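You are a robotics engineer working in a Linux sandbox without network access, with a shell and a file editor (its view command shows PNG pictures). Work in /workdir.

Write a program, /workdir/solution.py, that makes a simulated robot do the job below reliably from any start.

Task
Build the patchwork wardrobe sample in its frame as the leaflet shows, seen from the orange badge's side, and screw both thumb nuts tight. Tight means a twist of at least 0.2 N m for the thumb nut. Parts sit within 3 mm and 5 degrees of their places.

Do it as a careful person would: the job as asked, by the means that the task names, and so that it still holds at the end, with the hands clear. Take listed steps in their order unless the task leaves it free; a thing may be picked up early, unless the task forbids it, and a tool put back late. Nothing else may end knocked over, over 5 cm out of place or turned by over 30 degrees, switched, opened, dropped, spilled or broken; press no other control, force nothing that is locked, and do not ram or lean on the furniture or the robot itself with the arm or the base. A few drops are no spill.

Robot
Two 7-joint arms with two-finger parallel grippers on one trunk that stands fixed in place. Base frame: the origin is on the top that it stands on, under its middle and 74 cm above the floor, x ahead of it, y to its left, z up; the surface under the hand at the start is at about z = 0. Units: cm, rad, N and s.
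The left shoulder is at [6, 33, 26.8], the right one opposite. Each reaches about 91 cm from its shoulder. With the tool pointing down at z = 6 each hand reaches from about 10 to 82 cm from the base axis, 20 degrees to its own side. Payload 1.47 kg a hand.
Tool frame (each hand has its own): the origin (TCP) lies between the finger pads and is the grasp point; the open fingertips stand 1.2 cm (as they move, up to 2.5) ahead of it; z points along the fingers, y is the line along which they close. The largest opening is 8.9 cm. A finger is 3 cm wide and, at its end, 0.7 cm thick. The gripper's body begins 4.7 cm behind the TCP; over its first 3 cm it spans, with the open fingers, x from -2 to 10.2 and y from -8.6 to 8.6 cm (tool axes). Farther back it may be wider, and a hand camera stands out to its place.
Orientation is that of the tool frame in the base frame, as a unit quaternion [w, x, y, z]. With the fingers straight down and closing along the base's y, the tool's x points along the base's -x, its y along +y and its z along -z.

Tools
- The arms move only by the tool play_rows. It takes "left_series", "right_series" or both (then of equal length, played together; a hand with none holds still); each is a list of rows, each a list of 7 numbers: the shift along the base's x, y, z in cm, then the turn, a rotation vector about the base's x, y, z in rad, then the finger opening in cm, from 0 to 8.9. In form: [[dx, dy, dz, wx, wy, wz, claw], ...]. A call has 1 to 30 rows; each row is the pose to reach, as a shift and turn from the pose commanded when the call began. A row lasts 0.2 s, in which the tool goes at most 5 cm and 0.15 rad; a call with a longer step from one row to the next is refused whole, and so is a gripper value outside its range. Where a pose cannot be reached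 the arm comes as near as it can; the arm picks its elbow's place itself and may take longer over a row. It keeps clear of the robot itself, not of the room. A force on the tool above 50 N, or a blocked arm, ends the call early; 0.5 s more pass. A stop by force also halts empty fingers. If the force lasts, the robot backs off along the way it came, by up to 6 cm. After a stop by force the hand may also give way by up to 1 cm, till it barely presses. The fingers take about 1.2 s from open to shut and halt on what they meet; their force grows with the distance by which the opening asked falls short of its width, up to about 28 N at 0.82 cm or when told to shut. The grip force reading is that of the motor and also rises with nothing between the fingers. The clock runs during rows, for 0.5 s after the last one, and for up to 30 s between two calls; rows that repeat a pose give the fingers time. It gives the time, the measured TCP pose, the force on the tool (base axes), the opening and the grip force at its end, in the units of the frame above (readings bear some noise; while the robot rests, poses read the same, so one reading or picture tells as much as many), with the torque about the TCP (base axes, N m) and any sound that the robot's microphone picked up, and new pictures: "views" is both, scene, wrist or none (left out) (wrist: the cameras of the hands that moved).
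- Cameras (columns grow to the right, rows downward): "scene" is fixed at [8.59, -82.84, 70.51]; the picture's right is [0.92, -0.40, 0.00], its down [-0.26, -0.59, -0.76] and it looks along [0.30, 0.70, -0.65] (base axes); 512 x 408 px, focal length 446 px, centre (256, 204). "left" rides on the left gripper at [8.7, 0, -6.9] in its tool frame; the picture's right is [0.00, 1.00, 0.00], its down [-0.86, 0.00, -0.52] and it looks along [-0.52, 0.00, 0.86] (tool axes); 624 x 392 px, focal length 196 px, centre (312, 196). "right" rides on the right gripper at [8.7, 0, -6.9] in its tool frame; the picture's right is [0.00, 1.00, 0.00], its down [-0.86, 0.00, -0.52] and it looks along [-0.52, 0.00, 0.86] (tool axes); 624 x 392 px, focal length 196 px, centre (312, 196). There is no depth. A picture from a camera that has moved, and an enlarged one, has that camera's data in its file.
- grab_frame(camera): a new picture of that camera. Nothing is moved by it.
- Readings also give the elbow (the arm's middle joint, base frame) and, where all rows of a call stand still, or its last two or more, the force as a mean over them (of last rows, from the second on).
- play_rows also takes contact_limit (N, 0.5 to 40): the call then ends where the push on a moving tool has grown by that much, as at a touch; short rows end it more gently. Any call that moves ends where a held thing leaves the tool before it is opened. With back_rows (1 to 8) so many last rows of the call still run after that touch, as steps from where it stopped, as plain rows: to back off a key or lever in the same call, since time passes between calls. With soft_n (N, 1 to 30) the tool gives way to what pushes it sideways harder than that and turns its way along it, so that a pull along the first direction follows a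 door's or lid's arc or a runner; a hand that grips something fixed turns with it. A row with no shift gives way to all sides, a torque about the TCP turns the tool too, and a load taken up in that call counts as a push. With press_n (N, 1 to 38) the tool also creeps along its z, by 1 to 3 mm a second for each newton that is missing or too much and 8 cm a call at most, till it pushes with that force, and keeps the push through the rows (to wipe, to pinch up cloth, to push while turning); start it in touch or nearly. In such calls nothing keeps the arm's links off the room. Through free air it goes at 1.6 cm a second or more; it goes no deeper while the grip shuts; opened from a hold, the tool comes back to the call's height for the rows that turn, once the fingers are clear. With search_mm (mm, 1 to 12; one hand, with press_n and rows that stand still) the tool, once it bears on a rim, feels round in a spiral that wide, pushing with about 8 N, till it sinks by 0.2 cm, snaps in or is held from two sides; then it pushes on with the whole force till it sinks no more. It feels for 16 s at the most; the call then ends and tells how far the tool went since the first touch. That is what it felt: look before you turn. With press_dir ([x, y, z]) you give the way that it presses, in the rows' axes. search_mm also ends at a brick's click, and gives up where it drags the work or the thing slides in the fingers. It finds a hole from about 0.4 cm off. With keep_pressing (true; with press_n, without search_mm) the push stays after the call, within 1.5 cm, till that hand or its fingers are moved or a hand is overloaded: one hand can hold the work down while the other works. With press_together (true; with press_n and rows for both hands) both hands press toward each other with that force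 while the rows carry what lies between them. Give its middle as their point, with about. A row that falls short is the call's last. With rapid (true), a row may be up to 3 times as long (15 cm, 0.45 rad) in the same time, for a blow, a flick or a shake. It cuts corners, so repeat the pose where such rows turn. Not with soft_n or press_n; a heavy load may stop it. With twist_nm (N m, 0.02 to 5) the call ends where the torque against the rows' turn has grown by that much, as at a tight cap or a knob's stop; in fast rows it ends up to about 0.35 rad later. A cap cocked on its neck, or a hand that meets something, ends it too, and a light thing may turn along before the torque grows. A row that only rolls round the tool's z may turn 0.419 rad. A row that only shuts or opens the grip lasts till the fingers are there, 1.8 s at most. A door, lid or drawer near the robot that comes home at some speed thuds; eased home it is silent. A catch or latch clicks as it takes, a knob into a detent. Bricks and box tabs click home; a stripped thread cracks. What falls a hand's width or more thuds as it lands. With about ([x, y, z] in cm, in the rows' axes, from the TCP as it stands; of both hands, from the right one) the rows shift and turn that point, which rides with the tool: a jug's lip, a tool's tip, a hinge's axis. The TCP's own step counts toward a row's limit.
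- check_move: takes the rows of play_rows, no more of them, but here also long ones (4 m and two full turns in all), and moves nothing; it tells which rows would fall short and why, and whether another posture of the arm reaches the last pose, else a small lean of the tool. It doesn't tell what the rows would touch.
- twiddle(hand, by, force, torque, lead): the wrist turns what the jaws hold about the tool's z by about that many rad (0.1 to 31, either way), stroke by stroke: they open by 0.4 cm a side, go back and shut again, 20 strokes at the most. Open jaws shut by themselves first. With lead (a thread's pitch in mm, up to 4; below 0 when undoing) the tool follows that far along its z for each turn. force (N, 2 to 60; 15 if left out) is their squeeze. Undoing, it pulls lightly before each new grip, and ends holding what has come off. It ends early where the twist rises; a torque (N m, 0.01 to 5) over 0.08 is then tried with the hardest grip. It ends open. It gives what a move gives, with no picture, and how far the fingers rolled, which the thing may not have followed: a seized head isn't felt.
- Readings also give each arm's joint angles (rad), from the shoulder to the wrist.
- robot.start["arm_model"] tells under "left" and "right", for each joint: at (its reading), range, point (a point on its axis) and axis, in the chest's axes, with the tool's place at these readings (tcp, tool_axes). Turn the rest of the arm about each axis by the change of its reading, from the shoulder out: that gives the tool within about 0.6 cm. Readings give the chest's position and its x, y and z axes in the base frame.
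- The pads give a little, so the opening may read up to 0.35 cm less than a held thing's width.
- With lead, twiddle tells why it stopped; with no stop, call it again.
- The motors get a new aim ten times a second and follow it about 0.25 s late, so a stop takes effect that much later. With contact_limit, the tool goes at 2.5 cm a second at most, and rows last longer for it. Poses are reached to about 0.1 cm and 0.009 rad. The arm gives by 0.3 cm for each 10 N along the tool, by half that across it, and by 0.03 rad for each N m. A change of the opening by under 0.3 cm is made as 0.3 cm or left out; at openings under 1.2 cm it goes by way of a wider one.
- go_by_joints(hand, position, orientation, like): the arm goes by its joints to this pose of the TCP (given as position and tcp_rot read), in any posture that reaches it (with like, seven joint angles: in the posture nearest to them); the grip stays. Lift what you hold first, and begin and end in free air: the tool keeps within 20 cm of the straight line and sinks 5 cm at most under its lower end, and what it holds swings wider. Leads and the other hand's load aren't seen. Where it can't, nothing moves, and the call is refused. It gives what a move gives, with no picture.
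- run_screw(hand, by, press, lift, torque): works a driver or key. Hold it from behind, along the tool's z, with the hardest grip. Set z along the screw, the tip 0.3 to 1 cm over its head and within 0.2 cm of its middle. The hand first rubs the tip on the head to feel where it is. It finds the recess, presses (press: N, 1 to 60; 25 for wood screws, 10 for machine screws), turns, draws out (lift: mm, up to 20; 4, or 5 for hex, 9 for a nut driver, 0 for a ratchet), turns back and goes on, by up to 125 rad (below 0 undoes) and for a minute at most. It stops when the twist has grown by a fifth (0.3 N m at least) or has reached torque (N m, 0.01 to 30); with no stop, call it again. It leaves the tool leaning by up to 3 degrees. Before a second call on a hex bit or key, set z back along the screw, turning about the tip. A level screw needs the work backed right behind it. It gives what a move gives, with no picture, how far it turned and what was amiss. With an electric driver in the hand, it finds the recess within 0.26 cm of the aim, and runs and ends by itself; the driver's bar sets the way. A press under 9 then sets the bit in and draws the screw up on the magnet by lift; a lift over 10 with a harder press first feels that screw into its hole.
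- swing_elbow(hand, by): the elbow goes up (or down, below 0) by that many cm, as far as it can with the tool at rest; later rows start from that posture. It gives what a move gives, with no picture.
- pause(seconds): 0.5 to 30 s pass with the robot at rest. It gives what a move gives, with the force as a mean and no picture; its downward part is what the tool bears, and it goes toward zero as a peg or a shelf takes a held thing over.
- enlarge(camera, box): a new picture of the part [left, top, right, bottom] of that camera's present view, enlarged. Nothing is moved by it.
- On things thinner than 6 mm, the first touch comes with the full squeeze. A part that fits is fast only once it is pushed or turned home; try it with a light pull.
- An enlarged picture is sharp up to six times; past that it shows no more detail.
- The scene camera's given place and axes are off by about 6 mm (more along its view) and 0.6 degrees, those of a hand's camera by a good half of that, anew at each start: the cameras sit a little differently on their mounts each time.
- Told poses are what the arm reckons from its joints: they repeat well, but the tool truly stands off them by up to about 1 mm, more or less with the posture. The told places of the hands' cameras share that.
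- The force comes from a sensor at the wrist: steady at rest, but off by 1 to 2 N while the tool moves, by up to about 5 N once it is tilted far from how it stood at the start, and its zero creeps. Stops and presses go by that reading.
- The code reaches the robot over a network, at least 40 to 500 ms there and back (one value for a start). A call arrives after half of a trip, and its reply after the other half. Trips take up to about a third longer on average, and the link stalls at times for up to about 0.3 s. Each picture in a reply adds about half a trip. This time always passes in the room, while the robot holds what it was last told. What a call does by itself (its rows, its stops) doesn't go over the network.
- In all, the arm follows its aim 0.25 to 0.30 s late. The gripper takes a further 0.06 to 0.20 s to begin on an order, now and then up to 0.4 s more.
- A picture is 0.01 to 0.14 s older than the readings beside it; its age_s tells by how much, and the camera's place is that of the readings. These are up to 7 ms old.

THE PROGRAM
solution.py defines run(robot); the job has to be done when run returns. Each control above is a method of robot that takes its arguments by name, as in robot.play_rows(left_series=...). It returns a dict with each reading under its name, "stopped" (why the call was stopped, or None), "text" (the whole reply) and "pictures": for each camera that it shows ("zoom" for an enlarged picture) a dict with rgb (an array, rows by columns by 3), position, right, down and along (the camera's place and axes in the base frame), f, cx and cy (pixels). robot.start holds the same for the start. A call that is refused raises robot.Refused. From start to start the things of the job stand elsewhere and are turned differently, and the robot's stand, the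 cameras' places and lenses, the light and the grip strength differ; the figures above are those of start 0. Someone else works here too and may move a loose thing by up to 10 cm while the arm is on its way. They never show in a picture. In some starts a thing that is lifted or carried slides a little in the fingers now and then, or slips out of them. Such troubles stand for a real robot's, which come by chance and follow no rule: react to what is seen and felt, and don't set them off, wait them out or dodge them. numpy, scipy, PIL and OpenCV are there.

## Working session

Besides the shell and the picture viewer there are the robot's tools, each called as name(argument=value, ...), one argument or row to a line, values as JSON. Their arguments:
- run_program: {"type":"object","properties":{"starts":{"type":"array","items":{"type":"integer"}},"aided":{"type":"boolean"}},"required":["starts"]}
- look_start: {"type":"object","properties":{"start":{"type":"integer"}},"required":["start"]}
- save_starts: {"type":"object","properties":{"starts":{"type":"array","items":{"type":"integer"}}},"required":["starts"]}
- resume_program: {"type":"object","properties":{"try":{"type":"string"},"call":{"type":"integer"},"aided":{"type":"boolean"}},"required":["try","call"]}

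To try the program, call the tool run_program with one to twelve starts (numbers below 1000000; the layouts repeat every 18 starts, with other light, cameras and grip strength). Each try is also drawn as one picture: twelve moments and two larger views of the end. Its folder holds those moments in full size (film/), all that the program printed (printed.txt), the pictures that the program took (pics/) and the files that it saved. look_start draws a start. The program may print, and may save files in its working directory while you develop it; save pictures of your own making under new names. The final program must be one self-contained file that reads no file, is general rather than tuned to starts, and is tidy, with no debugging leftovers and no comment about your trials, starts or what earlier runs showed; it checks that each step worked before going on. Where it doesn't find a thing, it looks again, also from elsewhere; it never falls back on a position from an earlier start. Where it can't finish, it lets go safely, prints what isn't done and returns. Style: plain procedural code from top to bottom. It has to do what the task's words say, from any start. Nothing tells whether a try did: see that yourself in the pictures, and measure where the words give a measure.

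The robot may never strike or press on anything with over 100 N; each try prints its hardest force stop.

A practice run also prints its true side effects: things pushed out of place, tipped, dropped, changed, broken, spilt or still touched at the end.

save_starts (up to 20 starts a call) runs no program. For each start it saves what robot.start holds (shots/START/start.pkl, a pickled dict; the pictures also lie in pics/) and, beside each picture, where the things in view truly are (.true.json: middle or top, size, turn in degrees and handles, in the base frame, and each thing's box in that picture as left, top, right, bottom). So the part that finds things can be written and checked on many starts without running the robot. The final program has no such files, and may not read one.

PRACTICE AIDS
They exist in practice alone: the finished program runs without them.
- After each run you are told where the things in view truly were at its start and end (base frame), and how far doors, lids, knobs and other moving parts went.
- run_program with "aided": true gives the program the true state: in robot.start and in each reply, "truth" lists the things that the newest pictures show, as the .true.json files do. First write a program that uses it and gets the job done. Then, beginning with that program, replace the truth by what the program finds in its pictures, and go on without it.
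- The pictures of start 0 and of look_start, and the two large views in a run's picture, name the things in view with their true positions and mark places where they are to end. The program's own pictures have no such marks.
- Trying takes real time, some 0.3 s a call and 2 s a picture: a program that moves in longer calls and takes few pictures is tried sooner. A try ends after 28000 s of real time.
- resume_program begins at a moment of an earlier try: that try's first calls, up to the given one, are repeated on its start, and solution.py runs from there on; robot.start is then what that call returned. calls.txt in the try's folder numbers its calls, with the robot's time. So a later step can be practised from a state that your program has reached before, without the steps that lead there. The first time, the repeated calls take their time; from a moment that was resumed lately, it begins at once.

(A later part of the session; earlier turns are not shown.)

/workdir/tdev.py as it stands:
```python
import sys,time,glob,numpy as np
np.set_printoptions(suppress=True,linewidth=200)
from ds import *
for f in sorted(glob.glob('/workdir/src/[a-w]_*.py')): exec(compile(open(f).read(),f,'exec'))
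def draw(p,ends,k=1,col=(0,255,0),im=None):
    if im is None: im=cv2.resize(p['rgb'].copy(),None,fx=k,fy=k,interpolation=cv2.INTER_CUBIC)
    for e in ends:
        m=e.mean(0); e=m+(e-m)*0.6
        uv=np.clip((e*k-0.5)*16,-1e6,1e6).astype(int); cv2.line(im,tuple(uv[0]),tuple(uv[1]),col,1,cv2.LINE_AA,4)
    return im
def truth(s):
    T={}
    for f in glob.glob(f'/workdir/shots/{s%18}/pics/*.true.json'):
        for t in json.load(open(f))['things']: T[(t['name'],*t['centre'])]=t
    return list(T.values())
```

```bash
cd /workdir; cat src/f_survey.py
```

```text
# ---------------------------------------------------------------- finding things

CELL = 0.25
# Top faces against the table's colour, as logarithms: red - green, green - blue, green; and how far these vary.
COLOURS = {"white": ([0.12, 0.11, 0.53], [0.08, 0.08, 0.2]), "dark": ([0.12, 0.12, -0.12], [0.08, 0.08, 0.2]),
           "red": ([0.39, 0.16, 0.17], [0.08, 0.08, 0.25]), "brown": ([0.36, 0.42, -0.05], [0.08, 0.1, 0.25]),
           "brass": ([0.28, 0.62, 0.3], [0.15, 0.2, 0.35]), "metal": ([0.1, 0.1, 0.5], [0.1, 0.1, 0.3]),
           "black": ([0.14, 0.2, -0.6], [0.12, 0.2, 0.4]), "stand": ([0.13, 0.12, -0.9], [0.08, 0.08, 0.5])}


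def look_round(shift):
    """Enlarged pictures of the whole table, from nine places over each hand's half."""
    pictures = []
    for hand in HANDS:
        park(OTHER[hand])
        for radius, azimuth in ((30, 1.6), (30, 0.8), (30, 0), (30, -0.7), (28, -1.3),
                                (52, -0.55), (52, -0.1), (52, 0.35), (52, 0.9)):
            azimuth = SIDE[hand] * (azimuth + shift)
            travel(hand, (around(hand, radius, azimuth, 38.0), pointing_down(azimuth)))
            for box in ([0, 0, 352, 221], [272, 0, 624, 221]):
                pictures.append(keep_picture(hand, robot.enlarge(camera=hand, box=box)["pictures"]["zoom"]))
    return pictures


def find_badge(pictures):
    """The middle of the orange badge, or None."""
    found = []
    for picture in pictures:
        red, green, blue = np.moveaxis(picture["rgb"].astype(float), 2, 0)
        orange = ((red > 1.5 * green) & (red > 1.8 * blue) & (red > 110)).astype(np.uint8)
        orange = cv2.morphologyEx(orange, cv2.MORPH_CLOSE, np.ones((7, 7), np.uint8))
        for contour in cv2.findContours(orange, cv2.RETR_EXTERNAL, cv2.CHAIN_APPROX_NONE)[0]:
            if len(contour) > 40:
                points = np.float32([on_plane(picture, pixel + 0.5, 1.7)[:2] for pixel in contour[::2, 0]])
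                middle, sides, _ = cv2.minAreaRect(points)
                found.append((abs(max(sides) - 14) + 3 * abs(min(sides) - 2), *middle, direction_of(points)))
    return min(found)[1:] if found and min(found)[0] < 3.0 else None


def direction_of(points):
    """The direction square to a row of points that leads away from the robot."""
    x, y = np.linalg.svd(points - points.mean(0), full_matrices=False)[2][1]
    return np.arctan(y / x)


def viewpoint(hand, target, bearing, height):
    """A pose in reach from which the camera, about that high and towards the bearing, looks at the target."""
    axes = pointing_down(bearing)
    sight = axes @ [-np.sin(0.36), 0, np.cos(0.36)]
    position = target + sight * (height - target[2]) / sight[2] - axes @ CAMERA
    radius, azimuth = polar(hand, position)
    position = around(hand, np.clip(radius, 27, farthest(position[2]) - 6), azimuth, position[2])
    for _ in range(3):
        ray = target - position - axes @ CAMERA
        axes = turn(shortest_turn(sight, ray / np.linalg.norm(ray))) @ pointing_down(bearing)
    return position, axes


def calibrate(hand, badge, pictures):
    """Finds how the hand's camera sits on its mount, and the frame's place as this arm reckons it."""
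    def outline(figures, picture):
        return placed(picture.get("shape", base), [*figures[6:8], 0], figures[8])

    def mount(figures, picture):
        return figures[:6]

    base, yaw = frame_base(), badge[2]
    middle = np.r_[badge[:2], 0] + 3 * heading(yaw)
    park(OTHER[hand])
    bases, posts = [], []
    for roll in (-2.1, -0.7, 0.7, 2.1):
        travel(hand, viewpoint(hand, middle + 2 * UP, polar(hand, middle)[1] + roll, 41.0))
        bases += zoom_pictures(hand, placed(cube([-1, 0, 3], [9, 18, 3]), middle, yaw), 4.0)
        for side in (-1, 1):
            box = placed(cube([0, 1.5 * BAY_PITCH * side, POST_TOP], [3, 3, 1]), middle, yaw)
            posts += [dict(picture, shape=post_top(side)) for picture in zoom_pictures(hand, box)]
    spread = np.array([0.4, 0.4, 0.8, 0.008, 0.008, 0.008, 2, 2, 0.1])
    figures, _ = fit_outline(bases, outline, np.r_[np.zeros(6), middle[:2], yaw], spread,
                             [(2.0, 0.4), (1.0, 0.25), (0.4, 0.15)], True, mount)
    figures, _ = fit_outline(bases + posts + [p for p in pictures if p["hand"] == hand], outline, figures, spread,
                             [(1.0, 0.2), (0.5, 0.12), (0.1, 0.1), (0, 0.1)], True, mount)
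    share = fit_outline(bases, outline, figures, spread / 100, [(0, 0.15)], True, mount)[1]
    print("CAL", hand, figures.round(3), round(share, 2))  # DEV
    if share < 0.6:
        raise Trouble("the frame was not seen clearly")
    state["mount"][hand], state["frame"][hand] = figures[:6], (np.r_[figures[6:8], 0], figures[8])


def seen_from_above(picture, points):
    """The picture's colours (as logarithms) at a grid of points, and how well it shows each."""
    pixels = project(picture, points)
    ray = points - picture["position"]
    distance = np.linalg.norm(ray, axis=-1)
    above_fingers = ray @ picture["told"][:, 1] < 0.13 * ray @ picture["told"][:, 2]
    weight = np.clip(-ray[..., 2] / distance, 0, 1) ** 2 * np.minimum(50 / distance, 1.3) ** 2
    colours = np.log(sample(picture["rgb"].astype(np.float32), pixels) + 10)
    return colours, (weight * (in_view(picture, pixels) & above_fingers)).astype(np.float32)


def edge_field(pictures, grid):
    """How well the pictures agree on edges in the grid's plane, as doubled directions in complex numbers."""
    total, weights = np.zeros(grid.shape[:2], np.complex64), np.full(grid.shape[:2], 0.6)
    for picture in pictures:
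        rows, columns = np.nonzero(seen_from_above(picture, grid[::8, ::8])[1] > 0.05)
        if len(rows):
            part = np.s_[8 * rows.min():8 * rows.max() + 8, 8 * columns.min():8 * columns.max() + 8]
            colours, weight = seen_from_above(picture, grid[part])
            doubled = ((cv2.Scharr(colours, -1, 0, 1) + 1j * cv2.Scharr(colours, -1, 1, 0)) ** 2).sum(2)
            total[part] += weight * doubled / (cv2.dilate(np.abs(doubled), np.ones((3, 3))) + 3.0)
            weights[part] += weight
    return total / weights


def face_pattern(length, width):
    """Strokes with weights: where a top face has edges, and where it has none."""
    x, y = length / 2, width / 2
    if length == width < 3:
        pieces = [(ring(0, 0, 0, x - 0.03), 1.0), (ring(0, 0, 0, x + 0.8), -0.3)]
    elif length == width:
        pieces = [(oblong(-x, x, -y, y, 0, CELL), 1.0)]
    else:
        pieces = [(strokes([[-x, 0, 0], [x, 0, 0]], CELL), -0.35)]
        for s in (-1, 1):
            pieces += [(strokes([[-x, s * y, 0], [x, s * y, 0]], CELL), 0.35),
                       (strokes([[s * x, -0.7 * y, 0], [s * x, 0.7 * y, 0]], 0.2), 0.15)]
            pieces += [(strokes([[t * (x + 0.5), s * y, 0], [t * (x + 2), s * y, 0]], CELL), -0.08) for t in (-1, 1)]
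    return np.concatenate([p for p, _ in pieces]), np.concatenate([np.full(len(p), w / len(p)) for p, w in pieces])


def best_matches(field, grid, length, width):
    """The likeliest places (score, position, angle) of a top face in the edge field."""
    shape, weights = face_pattern(length, width)
    spectrum = fft.fft2(field.astype(np.complex64))
    best, best_angle = np.full(field.shape, -9.0), np.zeros(field.shape)
    for angle in np.arange(0, np.pi if length > width else np.pi / 2, 0.5 / length):
        ends = placed(shape, 0, angle)[..., :2]
        corner, rest = np.divmod(ends.mean(1) / CELL, 1)
        along = ends[:, 1] - ends[:, 0]
        wanted = -weights * np.exp(2j * np.arctan2(along[:, 1], along[:, 0]))
        kernel = np.zeros(field.shape, np.complex64)
        for step in ([0, 0], [0, 1], [1, 0], [1, 1]):
            np.add.at(kernel, tuple((corner + step).astype(int).T), wanted * np.abs(1 - rest - step).prod(1))
        score = fft.ifft2(spectrum * np.conj(fft.fft2(kernel))).real
        best_angle[score > best] = angle
        best = np.maximum(best, score)
    peaks = zip(*np.nonzero(best == ndimage.maximum_filter(best, 9)))
    return [(best[at], grid[at].astype(float), best_angle[at]) for at in sorted(peaks, key=lambda at: -best[at])[:25]]


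def face_colour(pictures, points, table):
    values = []
    for picture in pictures:
        colours, weight = seen_from_above(picture, points[None])
        values += list(colours[weight > 0.15] - table[picture["hand"]])
    red, green, blue = np.percentile(values, 25, axis=0) if values else (9, 0, 9)
    return np.array([red - green, green - blue, green])


def bare_table(pictures, grid):
    """The share of the views that show bare table at each point of the grid, and the table's colour in each camera."""
    views = [(picture["hand"], *seen_from_above(picture, grid)) for picture in pictures]
    table = {}
    for hand in HANDS:
        colours = np.concatenate([c[w > 0.1] for h, c, w in views if h == hand])
        blueness = colours[:, 2] - colours[:, 0]
        table[hand] = np.median(colours[blueness > np.percentile(blueness, 30)], axis=0)
    bare = sum(w * ((c - table[h]) @ [-1, 0, 1] > -0.17) * (np.abs((c - table[h])[..., 1] + 0.05) < 0.45)
                      for h, c, w in views)
    return bare / (0.02 + sum(w for _, _, w in views)), table


def find_easel(bare, grid):
    """Boxes that step up the leaflet's easel, whose front edge is sought behind the frame."""
    found = []
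    for yaw in np.arange(-0.5, 0.5, 0.04):
        x, y, _ = np.moveaxis((grid[:101, :101] - grid[50, 50]) @ turn(yaw * UP), 2, 0)
        inside = (abs(x - 4) < 4) & (abs(y) < 21)
        rim = (abs(x - 2.5) < 5.5) & (abs(y) < 24) & ~inside
        score = cv2.filter2D(bare, -1, rim / rim.sum() - inside / inside.sum(), borderType=cv2.BORDER_CONSTANT)
        score *= grid[..., 0] > state["frame"]["right"][0][0] + 5
        found.append((score.max(), yaw, *grid.reshape(-1, 3)[score.argmax()]))
    _, yaw, *front = max(found)
    return [(front + 9.5 * heading(yaw) + EASEL_TOP * (rise + 1 / 6) * UP, yaw, 9.5 * (1 - rise), 21.0)
            for rise in np.arange(6) / 6]


def apart(one, other):
    """The least distance between the middle lines of two things."""
    lines = [placed(np.linspace([-0.5, 0, 0], [0.5, 0, 0], 20) * (thing["face"][0] - thing["face"][1]),
                    thing["position"], thing["angle"])[:, :2] for thing in (one, other)]
    return np.linalg.norm(lines[0][:, None] - lines[1], axis=2).min()


def resting_ways(kind):
    """How a part may be met: (length and width of the face that shows, its height, how it rests)."""
    length, width, height = SIZE[kind]
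    if kind == "stile":
        return [((6.0, 6.0), STAND_FLOOR, "stand")]
    return [((length, width), height, "table")] + [((length, width), height + RACK_FLOOR, "rack")] * (kind in PANELS)


def could_be_there(position):
    """Whether a loose part may be at this place: not in the frame, the easel, the robot or a stand emptied before."""
    taken = [frame_box(4.5, 20.0)] + state["easel"][:1] + [(p, 0.0, 4.0, 4.0) for p in state["empty stands"]]
    return (clearance(position[None] * [1, 1, 0], taken) > 0 and np.hypot(*position[:2]) > 5.0
            and all(polar(hand, position)[0] > 6.5 for hand in HANDS))


def find_parts(pictures, wanted):
    """Finds the wanted parts, each given as (kind, colour), and notes what else stands on the table."""
    def under(field, points):
        return ndimage.map_coordinates(field, ((points - coarse[0, 0])[:, :2] / (2 * CELL)).T, order=1).mean()

    across = np.arange(-64, 64, CELL) + state["frame"]["right"][0][1]
    grid = np.float32(np.meshgrid(np.arange(-10, 80, CELL), across, [0], indexing="ij"))[..., 0].transpose(1, 2, 0)
    coarse = grid[::2, ::2]
    bare, table = bare_table(pictures, coarse)
    wide = ndimage.binary_opening(bare < 0.25, np.ones((9, 9)))
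    state["easel"] = find_easel(bare, coarse)
    state["free spots"] = coarse[::6, ::6][ndimage.distance_transform_edt(bare > 0.4)[::6, ::6] * 2 * CELL > 6.5]
    choices = []
    for kind in {kind for kind, _ in wanted}:
        for (length, width), height, rest in resting_ways(kind):
            level = grid + np.float32(height * UP)
            inside = np.linspace([-0.4 * length, 0, 0], [0.4 * length, 0, 0], 9)
            if length == width:
                inside = ring(0, 0, 0, 0.3 * length)[:, 0]
            outside = oblong(-length / 2 - 1, length / 2 + 1, -width / 2 - 1.6, width / 2 + 1.6, 0, 1.0)[:, 0]
            for score, position, angle in best_matches(edge_field(pictures, level), level, length, width):
                if not could_be_there(position):
                    continue
                points = placed(inside, position, angle)
                if rest == "rack":
                    doubt = 0.6 - under(wide.astype(float), points)
                else:
                    doubt = max(0.55 - under(bare, placed(outside, position, angle)), under(bare, points) - 0.5)
                colour = face_colour(pictures, points, table)
                for name in {name for k, name in wanted if k == kind}:
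                    usual, spread = COLOURS["stand" if rest == "stand" else name]
                    odd = np.linalg.norm((colour - usual) / spread) - 1
                    choices.append(dict(kind=kind, colour=name, position=position, angle=angle, rest=rest,
                                        face=(length, width), score=score - max(doubt, 0) - 0.1 * max(odd, 0)))
                    choices[-1]["dev"] = (round(doubt, 2), colour.round(2), round(odd, 1))  # DEV
    parts, missing = [], list(wanted)
    for part in sorted(choices, key=lambda part: -part["score"]):
        name = part["kind"], part["colour"]
        if part["score"] > 0.2 and name in missing and all(apart(part, other) > 1.2 for other in parts):
            missing.remove(name)
            parts.append(part)
    state["choices"] = choices  # DEV
    for part in parts:
        if part["rest"] == "stand":
            part["position"] = part["position"] + SIZE["stile"][2] * UP
    state["parts"] = parts
    return missing
```

```bash
cd /workdir; cat src/g_plan.py src/h_handle.py
```

```text
# ---------------------------------------------------------------- planning

FINGERTIP = 2.49
HOVER = 9.0
GRIP_DEPTH = {"stile": 3.6, "strip": 0.95, "rail": 1.08, "nut": 1.15, **dict.fromkeys(PANELS, 1.2)}


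def grip_on(kind, offset=None, lean=0.0, twist=0.0):
    """How to take a part: the opening, and the tool's pose in the part's axes as it comes and once it holds.

    Bars are taken off their middle, so that the camera clears the stiles. The closing jaws undo a twist.
    """
    offset = 1.2 * (kind in BARS) if offset is None else offset
    depth = min(GRIP_DEPTH[kind], SIZE[kind][2] - 0.2 - 1.5 * abs(np.sin(lean)))
    tip, axes = np.array([offset, 0, -depth]), turn([0, lean, 0]) @ pointing_down(0)
    return dict(opening=SIZE[kind][1] + (2.2 if kind == "stile" else 1.4) + 3.3 * abs(twist),
                coming=backed((tip, turn(twist * UP) @ axes), FINGERTIP), holding=backed((tip, axes), FINGERTIP),
                cost=2 * abs(lean) + 4 * abs(twist) + 0.1 * abs(offset))


def in_frame(hand, point, angle=0.0):
    """A pose given in the frame's own axes, as this hand reckons it."""
    middle, yaw = state["frame"][hand]
    return placed(np.array(point, float), middle, yaw), turn((yaw + angle) * UP)


def frame_box(half_depth, half_length, height=STUD_TOP, y=0.0):
    return in_frame("right", [0, y, height])[0], state["frame"]["right"][1], half_depth, half_length


def obstacles(without=None):
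    """Boxes for all that stands on the table, each (middle of its top, angle, half length, half width)."""
    stiles = [side for kind, _, side in state["done"] if kind == "stile"]
    boxes = [frame_box(4.5, 20.0, 1.8), frame_box(1.2, 19.0, 21.8 if len(stiles) == 2 else SILL), *state["easel"]]
    boxes += [frame_box(1.0, 1.0, STUD_TOP + 0.5, y * BAY_PITCH / 2) for y in (-3, 3, *stiles)]
    boxes += [(SHOULDER[hand] + 3 * UP, angle, 4.5, 2.6) for hand in HANDS for angle in np.arange(3) * np.pi / 3]
    boxes += [(11 * UP, 0.0, 4.5, 4.5), (60 * UP, 0.0, 2.5, 2.5)]
    boxes += [(place + 3.5 * UP, 0.0, 3.0, 3.0) for place in state["empty stands"]]
    for part in state["parts"]:
        if part is not without:
            length, width, _ = SIZE[part["kind"]]
            boxes.append((part["position"] + (part["kind"] == "stile") * UP, part["angle"], length / 2, width / 2))
    return boxes


def clearance(points, boxes):
    """The least distance from points to upright boxes."""
    least = np.inf
    for top, angle, *half in boxes:
        local = (points[points[:, 2] < top[2] + 4] - top) @ turn(angle * UP)
        beyond = np.c_[np.abs(local[:, :2]) - half, local[:, 2]]
        distance = np.linalg.norm(np.maximum(beyond, 0), axis=1) + np.minimum(beyond.max(1), 0)
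        least = distance.min(initial=least)
    return least


def hand_shape(opening):
    """Points on the fingers, the gripper, the camera and the wrist, in the tool's axes."""
    rises = np.arange(0, 7.3, 1.2)
    widths = opening / 2 + np.minimum(0.7 + 0.45 * rises, 4.15)
    layers = [oblong(-1.5, 1.5, -width, width, FINGERTIP - rise, 1.6) for rise, width in zip(rises, widths)]
    layers += [oblong(-x, x, -5.2, 5.2, z, 1.8) for x, z in ((2, -4.7), (2.5, -7), (3.75, -9.5), (3.75, -12))]
    layers += [oblong(2, 10.4, -2.2, 2.2, z, 1.8) for z in (-4.7, -7, -9)]
    layers += [ring(0, 0, z, 4.4) for z in np.arange(-14.5, -30, -2.5)]
    return np.concatenate(layers)[:, 0]


def arm_underside(hand, pose):
    """Points along the underside of the forearm and the wrist, with the elbow up."""
    wrist = wrist_centre(hand, *pose)
    span = np.linalg.norm(wrist - SHOULDER[hand])
    way = (wrist - SHOULDER[hand]) / span
    along = np.clip((span ** 2 + 29.8 ** 2 - 35.1 ** 2) / (2 * span), -29.8, 29.8)
    above = (UP - way * way[2]) / np.hypot(*way[:2])
    elbow = SHOULDER[hand] + along * way + np.sqrt(29.8 ** 2 - along ** 2) * above
    line = strokes([(elbow + wrist) / 2, wrist, backed(pose, 24.7)[0]], 2.0)[:, 0]
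    return np.concatenate([line + [x, y, -4.8] for x in (-2, 2) for y in (-2, 2)])


def room_along(hand, poses, shape, boxes):
    """How near the arm, with this shape at its end, comes to the boxes on its way through the poses."""
    points = [np.concatenate([shape @ axes.T + position, arm_underside(hand, (position, axes))])
              for position, axes in poses]
    return clearance(np.concatenate(points), boxes)


def cost_to_reach(hand, pose, opening, boxes):
    """A price for bringing the open hand to a pose on the table; infinite where it cannot be done."""
    hover, shape = backed(pose, HOVER), hand_shape(opening)
    if not (in_reach(hand, *pose) and in_reach(hand, *hover)) or (shape @ pose[1][2] + pose[0][2]).min() < 0.1:
        return np.inf
    room = room_along(hand, [pose], shape, boxes)
    if room > 0:
        way = straight([pose, hover], 3.0) + swing(hand, way_up(hand, hover, 33.0))[::2]
        room = min(room, room_along(hand, way, shape, boxes))
    return 1 / min(room, 3.0) + strain(hand, pose) if room > 0 else np.inf


def strain(hand, pose):
    """A price for working very near or very far."""
    return ((np.linalg.norm(wrist_centre(hand, *pose) - SHOULDER[hand]) - 39) / 25) ** 4


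def pose_of(part, turned):
    return part["position"], turn((part["angle"] + turned) * UP)


def ways_to_take(part, grips):
    """All ways in which a part can be picked up, the best first."""
    boxes, ways = obstacles(part), []
    for hand in HANDS:
        for turned in np.arange(0, 6.2, np.pi / 4 if part["kind"] == "nut" else np.pi):
            for grip in grips:
                cost = cost_to_reach(hand, compose(pose_of(part, turned), grip["coming"]), grip["opening"], boxes)
                ways.append(dict(grip, cost=grip["cost"] + cost, hand=hand, part=part, turned=turned))
    return sorted((way for way in ways if way["cost"] < np.inf), key=lambda way: way["cost"])


def seats(hand, step):
    """The poses in the frame that a step's part may take, with the camera over a stile where it goes down between them."""
    kind, _, bay = step
    if kind == "stile":
        return [in_frame(hand, [0, bay * BAY_PITCH / 2, STILE_TOP], angle) for angle in (0, np.pi)]
    if kind == "rail":
        return [in_frame(hand, [0, 0, POST_TOP + SIZE[kind][2]], side * np.pi / 2) for side in (-1, 1)]
    if kind == "nut":
        top = [0, 1.5 * BAY_PITCH * bay, STUD_TOP + 0.85]
        return [in_frame(hand, top, polar(hand, in_frame(hand, top)[0])[1])]
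    below = sum(SIZE[other][2] for other, _, where in state["done"] if other in BARS and where == bay)
    top = [0, bay * BAY_PITCH, SILL + below + SIZE[kind][2]]
    return [in_frame(hand, top, side * np.pi / 2) for side in (-1, 1) if side != bay]


def over_seat(kind, seat):
    """The pose above its seat from which a part is set in."""
    height = STILE_TOP + 6 if kind == "stile" else STUD_TOP + 1.5 + SIZE[kind][2]
    return np.r_[seat[0][:2], height], seat[1]


def carrying_height(kind):
    return EASEL_TOP + 4 + SIZE[kind][2] - GRIP_DEPTH[kind]


def cost_to_carry(way, goal):
    """A price for carrying a part, taken in this way, to a pose in the air."""
    hand, part, grip = way["hand"], way["part"], way["holding"]
    length, width, height = SIZE[part["kind"]]
    start, end = backed(compose(pose_of(part, way["turned"]), way["coming"]), HOVER), compose(goal, grip)
    if not in_reach(hand, *end):
        return np.inf
    points = np.concatenate([oblong(-length / 2, length / 2, -width / 2, width / 2, z, 1.5)[:, 0]
                             for z in np.arange(-height, 0, 2.0)])
    poses = route(hand, start, end, carrying_height(part["kind"]))
    room = room_along(hand, poses, (points - grip[0]) @ grip[1], obstacles(part))
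    twist = abs(wrist_roll(hand, *start) - wrist_roll(hand, *end))
    return 0.5 / min(room, 1.5) + 0.03 * twist + strain(hand, end) if room > 0.3 else np.inf


def direct_plans(step, part):
    """All ways to take a part straight to its seat."""
    twists = (0, 0.3, -0.3) if part["rest"] == "table" and step[0] in BARS else (0,)
    plans = [dict(way, cost=way["cost"] + cost_to_carry(way, over_seat(step[0], seat)), step=step, seat=seat)
             for way in ways_to_take(part, [grip_on(step[0], twist=twist) for twist in twists])
             for seat in seats(way["hand"], step)]
    return [plan for plan in plans if plan["cost"] < np.inf]


def spots_for(part, step):
    """The part as it would stand at free places from which it can go straight to its seat, the handiest first."""
    boxes = obstacles(part)
    for spot in sorted(state["free spots"], key=lambda spot: max(abs(polar(hand, spot)[0] - 42) for hand in HANDS)):
        for angle in np.arange(4) * np.pi / 4:
            moved = dict(part, position=spot + SIZE[part["kind"]][2] * UP, angle=angle, rest="table")
            line = placed(np.linspace([-0.5, 0, 0], [0.5, 0, 0], 30) * SIZE[part["kind"]][0], spot, angle)
            if clearance(line, boxes) > 4 and any(plan["cost"] < 2 for plan in direct_plans(step, moved)):
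                yield moved


def place_to_put(way, spots):
    """The first of the spots at which a part taken in this way can be set down, and its pose there; or None."""
    for moved in spots:
        for pose in (pose_of(moved, 0), pose_of(moved, np.pi)):
            if cost_to_reach(way["hand"], compose(pose, way["holding"]), way["opening"], obstacles(way["part"])) < 2:
                return dict(way, moved=moved, seat=pose)
    return None


def can_take(way):
    """Asks the robot whether the hand gets to a part, with the other hand out of its way."""
    hand, pick = way["hand"], compose(pose_of(way["part"], way["turned"]), way["coming"])
    park(OTHER[hand])
    return can_follow(hand, route(hand, state["aim"][hand], backed(pick, HOVER), 33.0) + [pick])


def parts_for(step):
    return [part for part in state["parts"] if (part["kind"], part["colour"]) == step[:2]]


def plan_direct(steps):
    """The best plan for any of these steps, or None."""
    plans = [plan for step in steps for part in parts_for(step) for plan in direct_plans(step, part)]
    return next((plan for plan in sorted(plans, key=lambda plan: plan["cost"]) if can_take(plan)), None)


def plan_detour(steps):
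    """A plan to move a part that cannot go straight to its seat to a handier spot, or None."""
    for step in steps:
        for part in parts_for(step) * (step[0] != "stile"):
            grips = [grip_on(step[0], offset, lean, twist)
                     for offset in ((1.2, -3.5, 3.5) if step[0] in BARS else (0,))
                     for lean in (0, 0.35, -0.35, 0.6, -0.6, 0.85, -0.85)
                     for twist in ((0, 0.3, -0.3) if part["rest"] == "table" and step[0] in BARS else (0,))]
            spots = list(islice(spots_for(part, step), 12))
            for way in ways_to_take(part, grips):
                plan = place_to_put(way, spots)
                if plan and can_take(plan):
                    return dict(plan, step=step)
    return None


# ---------------------------------------------------------------- picking up and putting down

FINE = [(0.25, 0.1), (0, 0.09)]


def posed(shape, pose):
    return shape @ pose[1].T + pose[0]


def measure_part(hand, part, turned):
    """Sets a part's place by what the hovering hand sees of it."""
    def outline(figures, picture):
        return placed(shape, figures[:3], figures[3])

    kind, shape = part["kind"], part_top(part["kind"])
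    length, width, height = SIZE[kind]
    box = cube([0, 0, -height / 2 * (kind in BARS)], [min(length, 15) + 2, width + 2, height * (kind in BARS)])
    pictures = zoom_pictures(hand, posed(box, pose_of(part, turned)))
    if kind == "stile":
        guesses = [(part["position"][2], "stand", quarter) for quarter in (0, np.pi / 2)]
    else:
        guesses = [(top, rest, 0) for _, top, rest in resting_ways(kind)]
    fits = [(*fit_outline(pictures, outline, [*part["position"][:2], top, part["angle"] + turned + quarter],
                          [1, 1, 0.05, 0.1], [(0.8, 0.25), *FINE], kind == "nut"), top, rest)
            for top, rest, quarter in guesses]
    figures, share, top, rest = max(fits, key=lambda fit: fit[1])
    print("PART", kind, (figures - [*part["position"], part["angle"] + turned]).round(2), np.round([f[1] for f in fits], 2), rest)  # DEV
    if share < 0.5:
        raise Trouble(f"the {kind} is not where it was seen")
    part.update(position=np.r_[figures[:2], top], angle=figures[3] - turned, rest=rest)


def aim_at(plan):
    """Hovers over the plan's part and measures it; tells whether the plan still fits."""
    hand, part = plan["hand"], plan["part"]
    before = pose_of(part, plan["turned"])
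    state["claw"][hand] = plan["opening"]
    travel(hand, backed(compose(before, plan["coming"]), HOVER))
    measure_part(hand, part, plan["turned"])
    return np.linalg.norm(turn_vector(pose_of(part, plan["turned"])[1] @ before[1].T)) < 0.3


def check_grip(hand, kind):
    if abs(finger_gap(hand) - SIZE[kind][1]) > 0.4:
        raise Trouble(f"the {kind} is not in the fingers")


def pick_up(plan):
    """Takes the part and lifts it; notes how it should sit in the hand."""
    hand, part = plan["hand"], plan["part"]
    pick = compose(pose_of(part, plan["turned"]), plan["coming"])
    move(hand, *backed(pick, 2 + GRIP_DEPTH[part["kind"]]))
    if descend(hand, pick, 6.0) > 0.4:
        raise Trouble(f"the fingers met something on their way to the {part['kind']}")
    set_claw(hand, 0.0)
    state["held"] = dict(plan, pose=inverse(plan["holding"]))
    check_grip(hand, part["kind"])
    state["parts"] = [other for other in state["parts"] if other is not part]
    if part["rest"] == "stand":
        state["empty stands"].append(part["position"] * [1, 1, 0])
    lifted = shifted(pick, 3.5 * UP)
    stopped = play(hand, straight([state["aim"][hand], lifted], 0.9) + straight([lifted, backed(pick, HOVER)], 2.5))
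    if stopped:
        raise Trouble(f"the {part['kind']} did not come up: {stopped}")


def descend(hand, pose, limit, beyond=0.0):
    """Feels its way down to a pose, slowly at the end; gives how far above it the tool stopped."""
    near = shifted(pose, 0.5 * UP)
    poses = straight([state["aim"][hand], near], 0.5, 0.03) + straight([near, shifted(pose, -beyond * UP)], 0.13)
    stopped = play(hand, poses + poses[-1:], contact_limit=limit)
    print("  down", round(measured(hand)[0][2] - pose[0][2], 2), (measured(hand)[0] - pose[0])[:2].round(2), state["reply"][hand + "_wrist_force"], stopped and stopped[:70])  # DEV
    return measured(hand)[0][2] - pose[0][2]


def measure_held():
    """Finds how the part really sits between the fingers, where it may have slid or tipped."""
    def sitting(figures):
        return compose((figures[:3] + tip, turn(figures[3:])), shifted(held["pose"], -tip))

    def outline(figures, picture):
        return posed(shape, compose(tool, sitting(figures)))

    held, tip = state["held"], 2.0 * UP
    hand, kind = held["hand"], held["part"]["kind"]
    check_grip(hand, kind)
    tool, shape = measured(hand), part_in_hand(kind)
    length, width, height = SIZE[kind]
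    boxes = [cube([0, 0, -height / 2], [min(length, 14) + 1, width + 1, height + 1])]
    if kind == "stile":
        boxes = [cube([0, 0, 0], [3, 3, 3]), cube([0, 0, -15], [3, 3, 9])]
    pictures = [picture for box in boxes for picture in zoom_pictures(hand, posed(box, compose(tool, held["pose"])))]
    fits = []
    for slide, pitch in [(0, 0), (0.5, 0), (0, 0.12), (0, -0.12), (0.5, 0.12), (0.5, -0.12), (0, 0.25), (0, -0.25)]:
        fits.append(fit_outline(pictures, outline, [0, 0, slide, 0, pitch, 0], [0.5, 0.15, 0.3, 0.008, 0.06, 0.008],
                                [(0.4, 0.3), *FINE], kind == "nut"))
        if fits[-1][1] > 0.85:
            break
    figures, share = max(fits, key=lambda fit: fit[1] - 0.1 * abs(fit[0][2]))
    print("HELD", kind, figures.round(3), np.round([f[1] for f in fits], 2))  # DEV
    if share < 0.5:
        raise Trouble(f"the {kind} is not seen clearly in the hand")
    held["pose"] = sitting(figures)


def tool_for(pose):
    """The tool's pose that brings the held part to this pose."""
    return compose(pose, inverse(state["held"]["pose"]))


def carry(pose):
    held = state["held"]
    travel(held["hand"], tool_for(pose), carrying_height(held["part"]["kind"]))
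    check_grip(held["hand"], held["part"]["kind"])


def let_go(rise):
    """Opens the fingers and draws them back."""
    held, state["held"] = state["held"], None
    set_claw(held["hand"], held["opening"])
    move(held["hand"], *backed(state["aim"][held["hand"]], rise))


def put_down(plan):
    """Stands the held part on the table."""
    hand, seat = plan["hand"], plan["seat"]
    carry(shifted(seat, HOVER * UP))
    measure_held()
    move(hand, *tool_for(shifted(seat, 2 * UP)))
    descend(hand, tool_for(seat), 4.0, 0.3)
    let_go(HOVER)
    state["parts"].append(plan["moved"])
```

```bash
cd /workdir; cat src/i_build.py src/j_run.py src/x_dev.py
```

```text
# ---------------------------------------------------------------- building

LOWEST_IN_BAY = 11.0    # below this height of the TCP the camera would meet the stile
TILT = 0.17


def measure_frame(hand, shape, box):
    """How far a piece of the frame, given in the frame's axes, stands from where it is expected; and how well it shows."""
    def outline(figures, picture):
        return posed(shape, frame) + [*figures, 0]

    frame = in_frame(hand, [0, 0, 0])
    pictures = zoom_pictures(hand, posed(box, frame))
    figures, share = fit_outline(pictures, outline, [0, 0], [0.3, 0.3], [(0.4, 0.1), (0.1, 0.07), (0, 0.07)])
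    print("FRAME", figures.round(2), round(share, 2))  # DEV
    return np.r_[figures, 0], share


def upright_shift(hand, number):
    """How far the top of a post (-3, 3) or stile (-1, 1) stands from where it is expected."""
    top = np.array([0, number * BAY_PITCH / 2, STILE_TOP])
    shape = post_top(np.sign(number)) if abs(number) == 3 else part_top("stile") + top
    shift, share = measure_frame(hand, shape, cube(top, [3, 3, 1]))
    if share < 0.4:
        raise Trouble("the top of an upright is not seen where it belongs")
    return shift


def camera_side(hand, seat):
    """1 if the camera stands out to the frame's left when a part is in this seat, -1 if to its right."""
    return round(seat[1][:, 0] @ heading(state["frame"][hand][1] + np.pi / 2))


def spiral(step):
    """Sideways shifts to try one after the other."""
    return [0 * UP] + [step * size * heading(angle) for size, count in ((1, 6), (1.8, 10))
                       for angle in np.arange(count) * 2 * np.pi / count]


def feel_in(hand, seat, rise, step):
    """Lowers the held part onto its seat, trying round about until it goes home."""
    for shift in spiral(step):
        move(hand, state["aim"][hand][0] + max(tool_for(seat)[0][2] + rise - state["aim"][hand][0][2], 0) * UP)
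        settle(hand, tool_for(shifted(seat, shift + rise * UP)))
        poses = straight([state["aim"][hand], shifted(state["aim"][hand], -(rise + 0.3) * UP)], 0.2)
        play(hand, poses, contact_limit=5.0)
        left = measured(hand)[0][2] - tool_for(seat)[0][2]
        print("  feel", shift.round(2), round(left, 2), state["reply"][hand + "_wrist_force"])  # DEV
        check_grip(hand, state["held"]["part"]["kind"])
        if left < 0.35:
            return
    raise Trouble(f"the {state['held']['part']['kind']} did not go home")


def set_stile(plan):
    hand, seat, side = plan["hand"], plan["seat"], plan["step"][2]
    carry(shifted(over_seat("stile", seat), -2.5 * side * heading(state["frame"][hand][1] + np.pi / 2)))
    measure_held()
    shift, share = measure_frame(hand, frame_base(), cube([0, side * BAY_PITCH / 2, SILL], [4, 5, 0]))
    if share < 0.5:
        raise Trouble("the socket is not seen where it belongs")
    feel_in(hand, shifted(seat, shift), 2.7, 0.13)
    let_go(HOVER)
    upright_shift(hand, side)


def set_bar(plan):
    """Dips the end under the camera into its groove, pushes it home there, levels the bar and slides it down."""
    def dipped(gap, height, tilt):
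        axes = seat[1] @ turn([0, tilt, 0])
        return tool_for((web - gap * along + height * UP - axes @ corner, axes))

    hand, seat, (kind, _, bay) = plan["hand"], plan["seat"], plan["step"]
    along, corner = seat[1][:, 0], np.array([SIZE[kind][0] / 2, 0, -SIZE[kind][2]])
    aside = heading(state["frame"][hand][1])
    carry(shifted(over_seat(kind, seat), -2.5 * aside))
    measure_held()
    seat = shifted(seat, upright_shift(hand, 2 * bay + camera_side(hand, seat)))
    web = seat[0] * [1, 1, 0] + 5.56 * along
    move(hand, *dipped(0.2, STUD_TOP + 0.3, TILT))
    stopped = play(hand, straight([state["aim"][hand], dipped(0.2, 21.0, TILT)], 0.5)
                   + straight([dipped(0.2, 21.0, TILT), dipped(0.2, 19.9, TILT)], 0.2), contact_limit=5.0)
    print("  dip", state["reply"][hand + "_wrist_force"], stopped)  # DEV
    way = [dipped(0.2, 19.9, TILT), dipped(-0.04, 19.9, 0.07), dipped(-0.07, 19.9, 0), dipped(0.06, 19.3, 0)]
    stopped = stopped or play(hand, straight(way, 0.2, 0.02), contact_limit=15.0)
    print("  level", state["reply"][hand + "_wrist_force"], stopped)  # DEV
    home = tool_for(seat)
    short = max(LOWEST_IN_BAY - home[0][2], 0)
    if stopped or descend(hand, shifted(home, short * UP), 8.0, 0 if short else 0.25) > 0.3:
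        raise Trouble(f"the {kind} stuck on its way down")
    let_go(0)
    check_seated(hand, kind, seat)


def check_seated(hand, kind, seat):
    """Looks at a part's top edges from the side, to see that they lie as low as they should."""
    def outline(figures, picture):
        return posed(edges, shifted(seat, figures[0] * UP))

    half, width = min(SIZE[kind][0] / 2 - 1.5, 9), SIZE[kind][1]
    edges = np.concatenate([strokes([[-0.3 * half, y, 0], [half, y, 0]], 0.5) for y in (-width / 2, width / 2)])
    above = np.r_[state["aim"][hand][0][:2], 28.0]
    play(hand, straight([state["aim"][hand], (above, state["aim"][hand][1])], 2.5))
    move(hand, above - 6 * heading(state["frame"][hand][1]))
    pictures = zoom_pictures(hand, posed(cube([0.35 * half, 0, 0], [1.3 * half + 1, width + 2, 1]), seat))
    (rise,), share = fit_outline(pictures, outline, [0], [0.3], [(0.15, 0.1), (0, 0.1)])
    print("SEATED", round(rise, 2), round(share, 2))  # DEV


def set_rail(plan):
    hand, seat = plan["hand"], plan["seat"]
    carry(shifted(over_seat("rail", seat), -3.0 * heading(state["frame"][hand][1])))
    measure_held()
    seat = shifted(seat, upright_shift(hand, camera_side(hand, seat)))
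    feel_in(hand, seat, STUD_TOP - POST_TOP + 0.4, 0.13)
    let_go(0)
    check_seated(hand, "rail", seat)


def set_nut(plan):
    """Sets the nut on its stud and turns it until the wrist feels it tight."""
    hand, seat, side = plan["hand"], plan["seat"], plan["step"][2]
    carry(shifted(over_seat("nut", seat), 1.5 * UP - 2.0 * seat[1][:, 0]))
    measure_held()
    top = np.array([0, 1.5 * BAY_PITCH * side, STUD_TOP])
    shift, share = measure_frame(hand, ring(*top, 0.21), cube(top, [2, 2, 2]))
    feel_in(hand, shifted(seat, shift * (share > 0.5)), 1.2, 0.11)
    centre = compose(measured(hand), state["held"]["pose"])[0]
    let_go(0)
    settle(hand, (np.r_[centre[:2], seat[0][2] + FINGERTIP - GRIP_DEPTH["nut"]], pointing_down(lean_and_bearing(measured(hand)[1])[1])))
    for _ in range(6):
        state["reply"] = robot.twiddle(hand=hand, by=31.0, force=15.0, torque=0.3, lead=1.0)
        state["aim"][hand], state["claw"][hand] = measured(hand), plan["opening"]
        print("  twiddle", state["reply"]["stopped"], measured(hand)[0], state["reply"]["text"][-80:])  # DEV
        if state["reply"]["stopped"]:
            break
    tight = "torque asked for" in (state["reply"]["stopped"] or "")
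    move(hand, *backed(state["aim"][hand], HOVER))
    if not tight:
        raise Trouble("the nut did not come tight")


# ---------------------------------------------------------------- the job

def get_ready():
    """Notes the start, and brings both hands up with their wrists away from their stops."""
    start = robot.start
    state.update({"reply": start, "held": None, "done": [], "parts": [], "empty stands": [], "frame": {},
                  "aim": {}, "claw": {}, "mount": {}, "lens": {}})
    for hand in HANDS:
        state["aim"][hand], state["claw"][hand], state["mount"][hand] = measured(hand), WIDE_OPEN, np.zeros(6)
        state["lens"][hand] = {key: start["pictures"][hand][key] for key in ("f", "cx", "cy")}
    for hand in HANDS:
        position, axes = state["aim"][hand]
        move(hand, np.r_[position[:2], 38.0], turn(-0.4 * SIDE[hand] * start[hand + "_joint angles"][6] * UP) @ axes)


def steps_left():
    left = [step for steps in LEAFLET for step in steps]
    for step in state["done"]:
        left.remove(step)
    return left


def survey(shift):
    """Looks over the table for the parts that are still to go in; at first also for the frame."""
    pictures = look_round(shift)
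    if len(state["frame"]) < 2:
        badge = find_badge(pictures)
        if badge is None:
            raise Trouble("the badge was not found")
        for hand in HANDS[::-1]:
            calibrate(hand, badge, pictures)
    missing = find_parts(pictures, [step[:2] for step in steps_left()])
    print("SURVEY missing", missing, [(p["kind"], round(float(p["score"]), 2)) for p in state["parts"][-3:]])  # DEV


def do_one(steps):
    """Brings one part of these steps into the frame, or at least to a handier spot."""
    plan = plan_direct(steps) or plan_detour(steps)
    if plan is None:
        raise Trouble("no part for the next step was found in reach")
    print("PLAN", plan["step"], plan["hand"], plan["part"]["position"].round(1), round(plan["cost"], 1), "moved" in plan, state["reply"]["time"])  # DEV
    if not aim_at(plan):
        return
    pick_up(plan)
    if "moved" in plan:
        put_down(plan)
        return
    {"stile": set_stile, "rail": set_rail, "nut": set_nut}.get(plan["step"][0], set_bar)(plan)
    state["done"].append(plan["step"])


def next_steps():
    """What is left to do of the leaflet's first unfinished step."""
    done = len(state["done"])
    for steps in LEAFLET:
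        if done < len(steps):
            return [step for step in steps if step not in state["done"][len(state["done"]) - done:]]
        done -= len(steps)
    return []


def free_hand():
    """After a mishap: draws the hands up, and sets down what one of them still holds."""
    held = state["held"]
    for hand in HANDS:
        position, _ = state["aim"][hand]
        hang = SIZE[held["part"]["kind"]][2] if held and held["part"]["kind"] in BARS else 0
        move(hand, position + max(min(27.5 + hang, highest(polar(hand, position)[0])) - position[2], 0) * UP)
    if not held:
        return False
    if abs(finger_gap(held["hand"]) - SIZE[held["part"]["kind"]][1]) > 0.4:
        let_go(0)
        return False
    plan = place_to_put(held, spots_for(held["part"], held["step"]))
    put_down(plan)
    return True


def run(the_robot):
    global robot
    robot = the_robot
    get_ready()
    mishaps, known = 0, False
    while next_steps() and mishaps < 4:
        try:
            if not known:
                survey(0.12 * (mishaps % 3))
                known = True
            do_one(next_steps())
        except Trouble as trouble:
            print("Mishap:", trouble)
            mishaps += 1
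            known = free_hand()
    for hand in HANDS:
        park(hand)
    print("left", steps_left())


# ---- DEV harness
import pickle, copy, traceback
np.set_printoptions(suppress=True, linewidth=200)
LOG = []


class Counting:
    def __init__(self, r):
        self.r, self.n, self.start, self.Refused = r, 0, r.start, r.Refused

    def __getattr__(self, name):
        def call(**k):
            self.n += 1
            reply = getattr(self.r, name)(**k)
            for key, p in (reply.get("pictures") or {}).items():
                p["file"] = f"{self.n:03d}_{key}"
            return reply
        return call


def _slim(pictures):
    return [{k: v for k, v in p.items() if k != "rgb"} for p in pictures]


def _state():
    return copy.deepcopy({k: v for k, v in state.items() if k not in ("choices", "reply", "free spots")}) | {
        "reply": {k: v for k, v in state["reply"].items() if k != "pictures"}}


_find_parts, _run, _do_one, _zoom = find_parts, run, do_one, zoom_pictures
SHOTS = []


def zoom_pictures(*a, **k):
    pictures = _zoom(*a, **k)
    SHOTS.append((_slim(pictures), _state()))
    return pictures


def _logged(f):
    def g(*a):
        entry = dict(tag=f.__name__, args=copy.deepcopy(a), call=robot.n, state=_state())
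        SHOTS.clear()
        try:
            return f(*a)
        finally:
            entry["shots"] = list(SHOTS)
            LOG.append(entry)
    return g


measure_part, measure_held, measure_frame, check_seated = map(_logged, (measure_part, measure_held, measure_frame, check_seated))


def find_parts(pictures, wanted):
    LOG.append(dict(tag="find_parts", call=robot.n, pictures=_slim(pictures), wanted=wanted, state=_state()))
    return _find_parts(pictures, wanted)


def do_one(steps):
    print("call", robot.n, end=" ")
    LOG.append(dict(tag="step", call=robot.n, state=_state() | {"free spots": state["free spots"]}))
    return _do_one(steps)


def run(r):
    try:
        _run(Counting(r))
    except Exception:
        print(traceback.format_exc()[-900:])
    pickle.dump(LOG, open("log.pkl", "wb"))
```

```bash
cd /workdir; ls runs | tail -20; ls runs/018_start26 | head; cat refit.py ov.py t14.py; ls
```

```text
013_start23
013_start24
013_start25
013_start26
013_start27
014_start28
014_start29
014_start30
014_start31
014_start32
014_start33
014_start34
014_start35
015_start0
016_start26
017_start26
018_start22
018_start26
018_start30
018_start32
calls.txt
film
film.png
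log.pkl
pics
printed.txt
solution.py
# refit.py RUNS tag [call ...] : replays logged measurements with the present code; with calls, draws them to /tmp/a.png
from ov import *
import tdev,copy
def replay(d,e):
    shots=list(e['shots']); fits=[]
    def zp(*a,**k):
        ps,st=shots.pop(0); state['reply']=st['reply']; return [withrgb(d,p) for p in ps]
    def fo(pictures,outline,*a,**k):
        r=fit_outline(pictures,outline,*a,**k); fits.append((r[1],[(p,project(p,outline(r[0],p))) for p in pictures])); return r
    state.update(copy.deepcopy(e['state'])); tdev.zoom_pictures=zp; tdev.fit_outline=fo
    tdev.play=tdev.move=lambda *a,**k:None
    try: getattr(tdev,e['tag'])(*copy.deepcopy(e['args']))
    except Trouble as t: print('TROUBLE',t)
    return max(fits,key=lambda f:f[0]) if fits else (0,[])
if __name__=='__main__':
    ims=[]; calls=[int(c) for c in sys.argv[3:]]
    for d in sorted(glob.glob(f'/workdir/runs/{sys.argv[1]}*')):
        for e in pickle.load(open(d+'/log.pkl','rb')):
            if 'shots' in e and sys.argv[2] in e['tag']+'.' and (not calls or e['call'] in calls):
                print(d[-8:],e['call'],end=' '); share,views=replay(d,e)
                for p,px in views if calls else []:
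                    im=draw(p,px); cv2.putText(im,f"{e['call']} {share:.2f}",(3,18),0,.6,(255,255,0),2); ims.append(im)
    if ims: mont(ims,min(3,len(ims)),'/tmp/a.png',.75 if len(ims)>2 else 1)
from tdev import *
def getlog(run):
    d=glob.glob(f'/workdir/runs/{run}*')[0]
    return d,pickle.load(open(d+'/log.pkl','rb'))
_J={}
def withrgb(d,p):
    if d not in _J:
        fs=sorted(glob.glob(d+'/pics/*.json'),key=lambda f:int(f.split('/')[-1].split('_')[0])); fs=[f for f in fs if 'true' not in f]
        _J[d]=(fs,np.array([[*j['position'],*j['right'],j['cx']/50,j['cy']/50,j['f']/50] for j in (json.load(open(f)) for f in fs)]))
    fs,K=_J[d]
    e=np.abs(K-[*p['position'],*p['right'],p['cx']/50,p['cy']/50,p['f']/50]).sum(1)
    c=np.flatnonzero(e<e.min()+1e-3); n=int(p['file'].split('_')[0])
    i=min(c,key=lambda i:abs(int(fs[i].split('/')[-1].split('_')[0])-1.2*n))
    return dict(p,rgb=cv2.imread(fs[i][:-4]+'png')[...,::-1].copy())
if __name__=='__main__':
    d,L=getlog(sys.argv[1]); k=float(sys.argv[2]); n=int(sys.argv[3]); ims=[]
    for c in sys.argv[4:]:
        E=[e for e in L if 'last' in e and e['call']==int(c)]
        e=max(E,key=lambda e:e['share'])
        for p,last in zip(e['pictures'],e['last']):
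            im=draw(withrgb(d,p),last); cv2.putText(im,f"{c} {e['tag']} {e['share']:.2f}",(3,18),0,.6,(255,255,0),2); ims.append(im)
    if ims: mont(ims,n,'/tmp/a.png',k)
    else: print([(e['call'],e['tag'][8:],round(float(e['share']),2)) for e in L if 'last' in e])
from tdev import *
# offline: detection + planning on the dataset
C=pickle.load(open('calib.pkl','rb'))
import tdev; tdev.can_take=lambda *a:True
for s in map(int,sys.argv[1:]):
    t=time.time()
    state.update({'mount':{h:C[s][h][:6] for h in HANDS},'frame':{h:(np.r_[C[s][h][6:8],0],C[s][h][8]) for h in HANDS},'empty stands':[],'done':[]})
    f=f'/tmp/w{s}.pkl'
    if glob.glob(f): state.update(pickle.load(open(f,'rb')))
    else:
        pics=[p for t_,p in load(s) if t_ in('survey','cwide')]
        print('miss',find_parts(pics,[x[:2] for g in LEAFLET for x in g]))
        pickle.dump({k:state[k] for k in ('parts','easel','free spots')},open(f,'wb'))
    e=state['easel'][0]; txt=f"{s} easel {e[0][:2].round()} {e[1]:.2f} spots {len(state['free spots'])}:"
    for g in LEAFLET:
        g=list(g)
        while g:
            p=plan_direct(g)
            if p:
                part,step=p['part'],p['step']
                txt+=f" {step[0][:3]}{p['hand'][0].upper()}{p['cost']:.1f}"+'~'*(p['opening']>3.3 and step[0] in BARS)
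                g.remove(step); state['parts']=[q for q in state['parts'] if q is not part]
                state['done'].append(step)
                if step[0]=='stile': state['empty stands'].append(part['position']*[1,1,0])
                continue
            p=plan_detour(g)
            if p:
                part,moved=p['part'],p['moved']
                txt+=f" [{part['kind']}{part['position'][:2].round()}->{moved['position'][:2].round()} {p['hand'][0]} {np.arcsin(p['holding'][1][0,2]):.2f} {p['cost']:.1f}]"
                state['parts']=[q for q in state['parts'] if q is not part]+[moved]
                continue
            txt+=f" FAIL{g}{[q['position'].round() for st in g for q in parts_for(st)]}"; break
    print(txt,round(time.time()-t))
build.sh
calib.pkl
devlib.py
ds.py
e1.py
e2.py
e3.py
e4.py
e5.py
e6.py
fitdev.py
mk.sh
mont.py
ov.py
pics
refit.py
runs
shots
solution.py
src
start0
stitch.py
t1.py
t10.py
t11.py
t12.py
t13.py
t14.py
t15.py
t16.py
t17.py
t18.py
t2.py
t3.py
t4.py
t5.py
t6.py
t7.py
t8.py
t9.py
tcal.py
tdev.py
```

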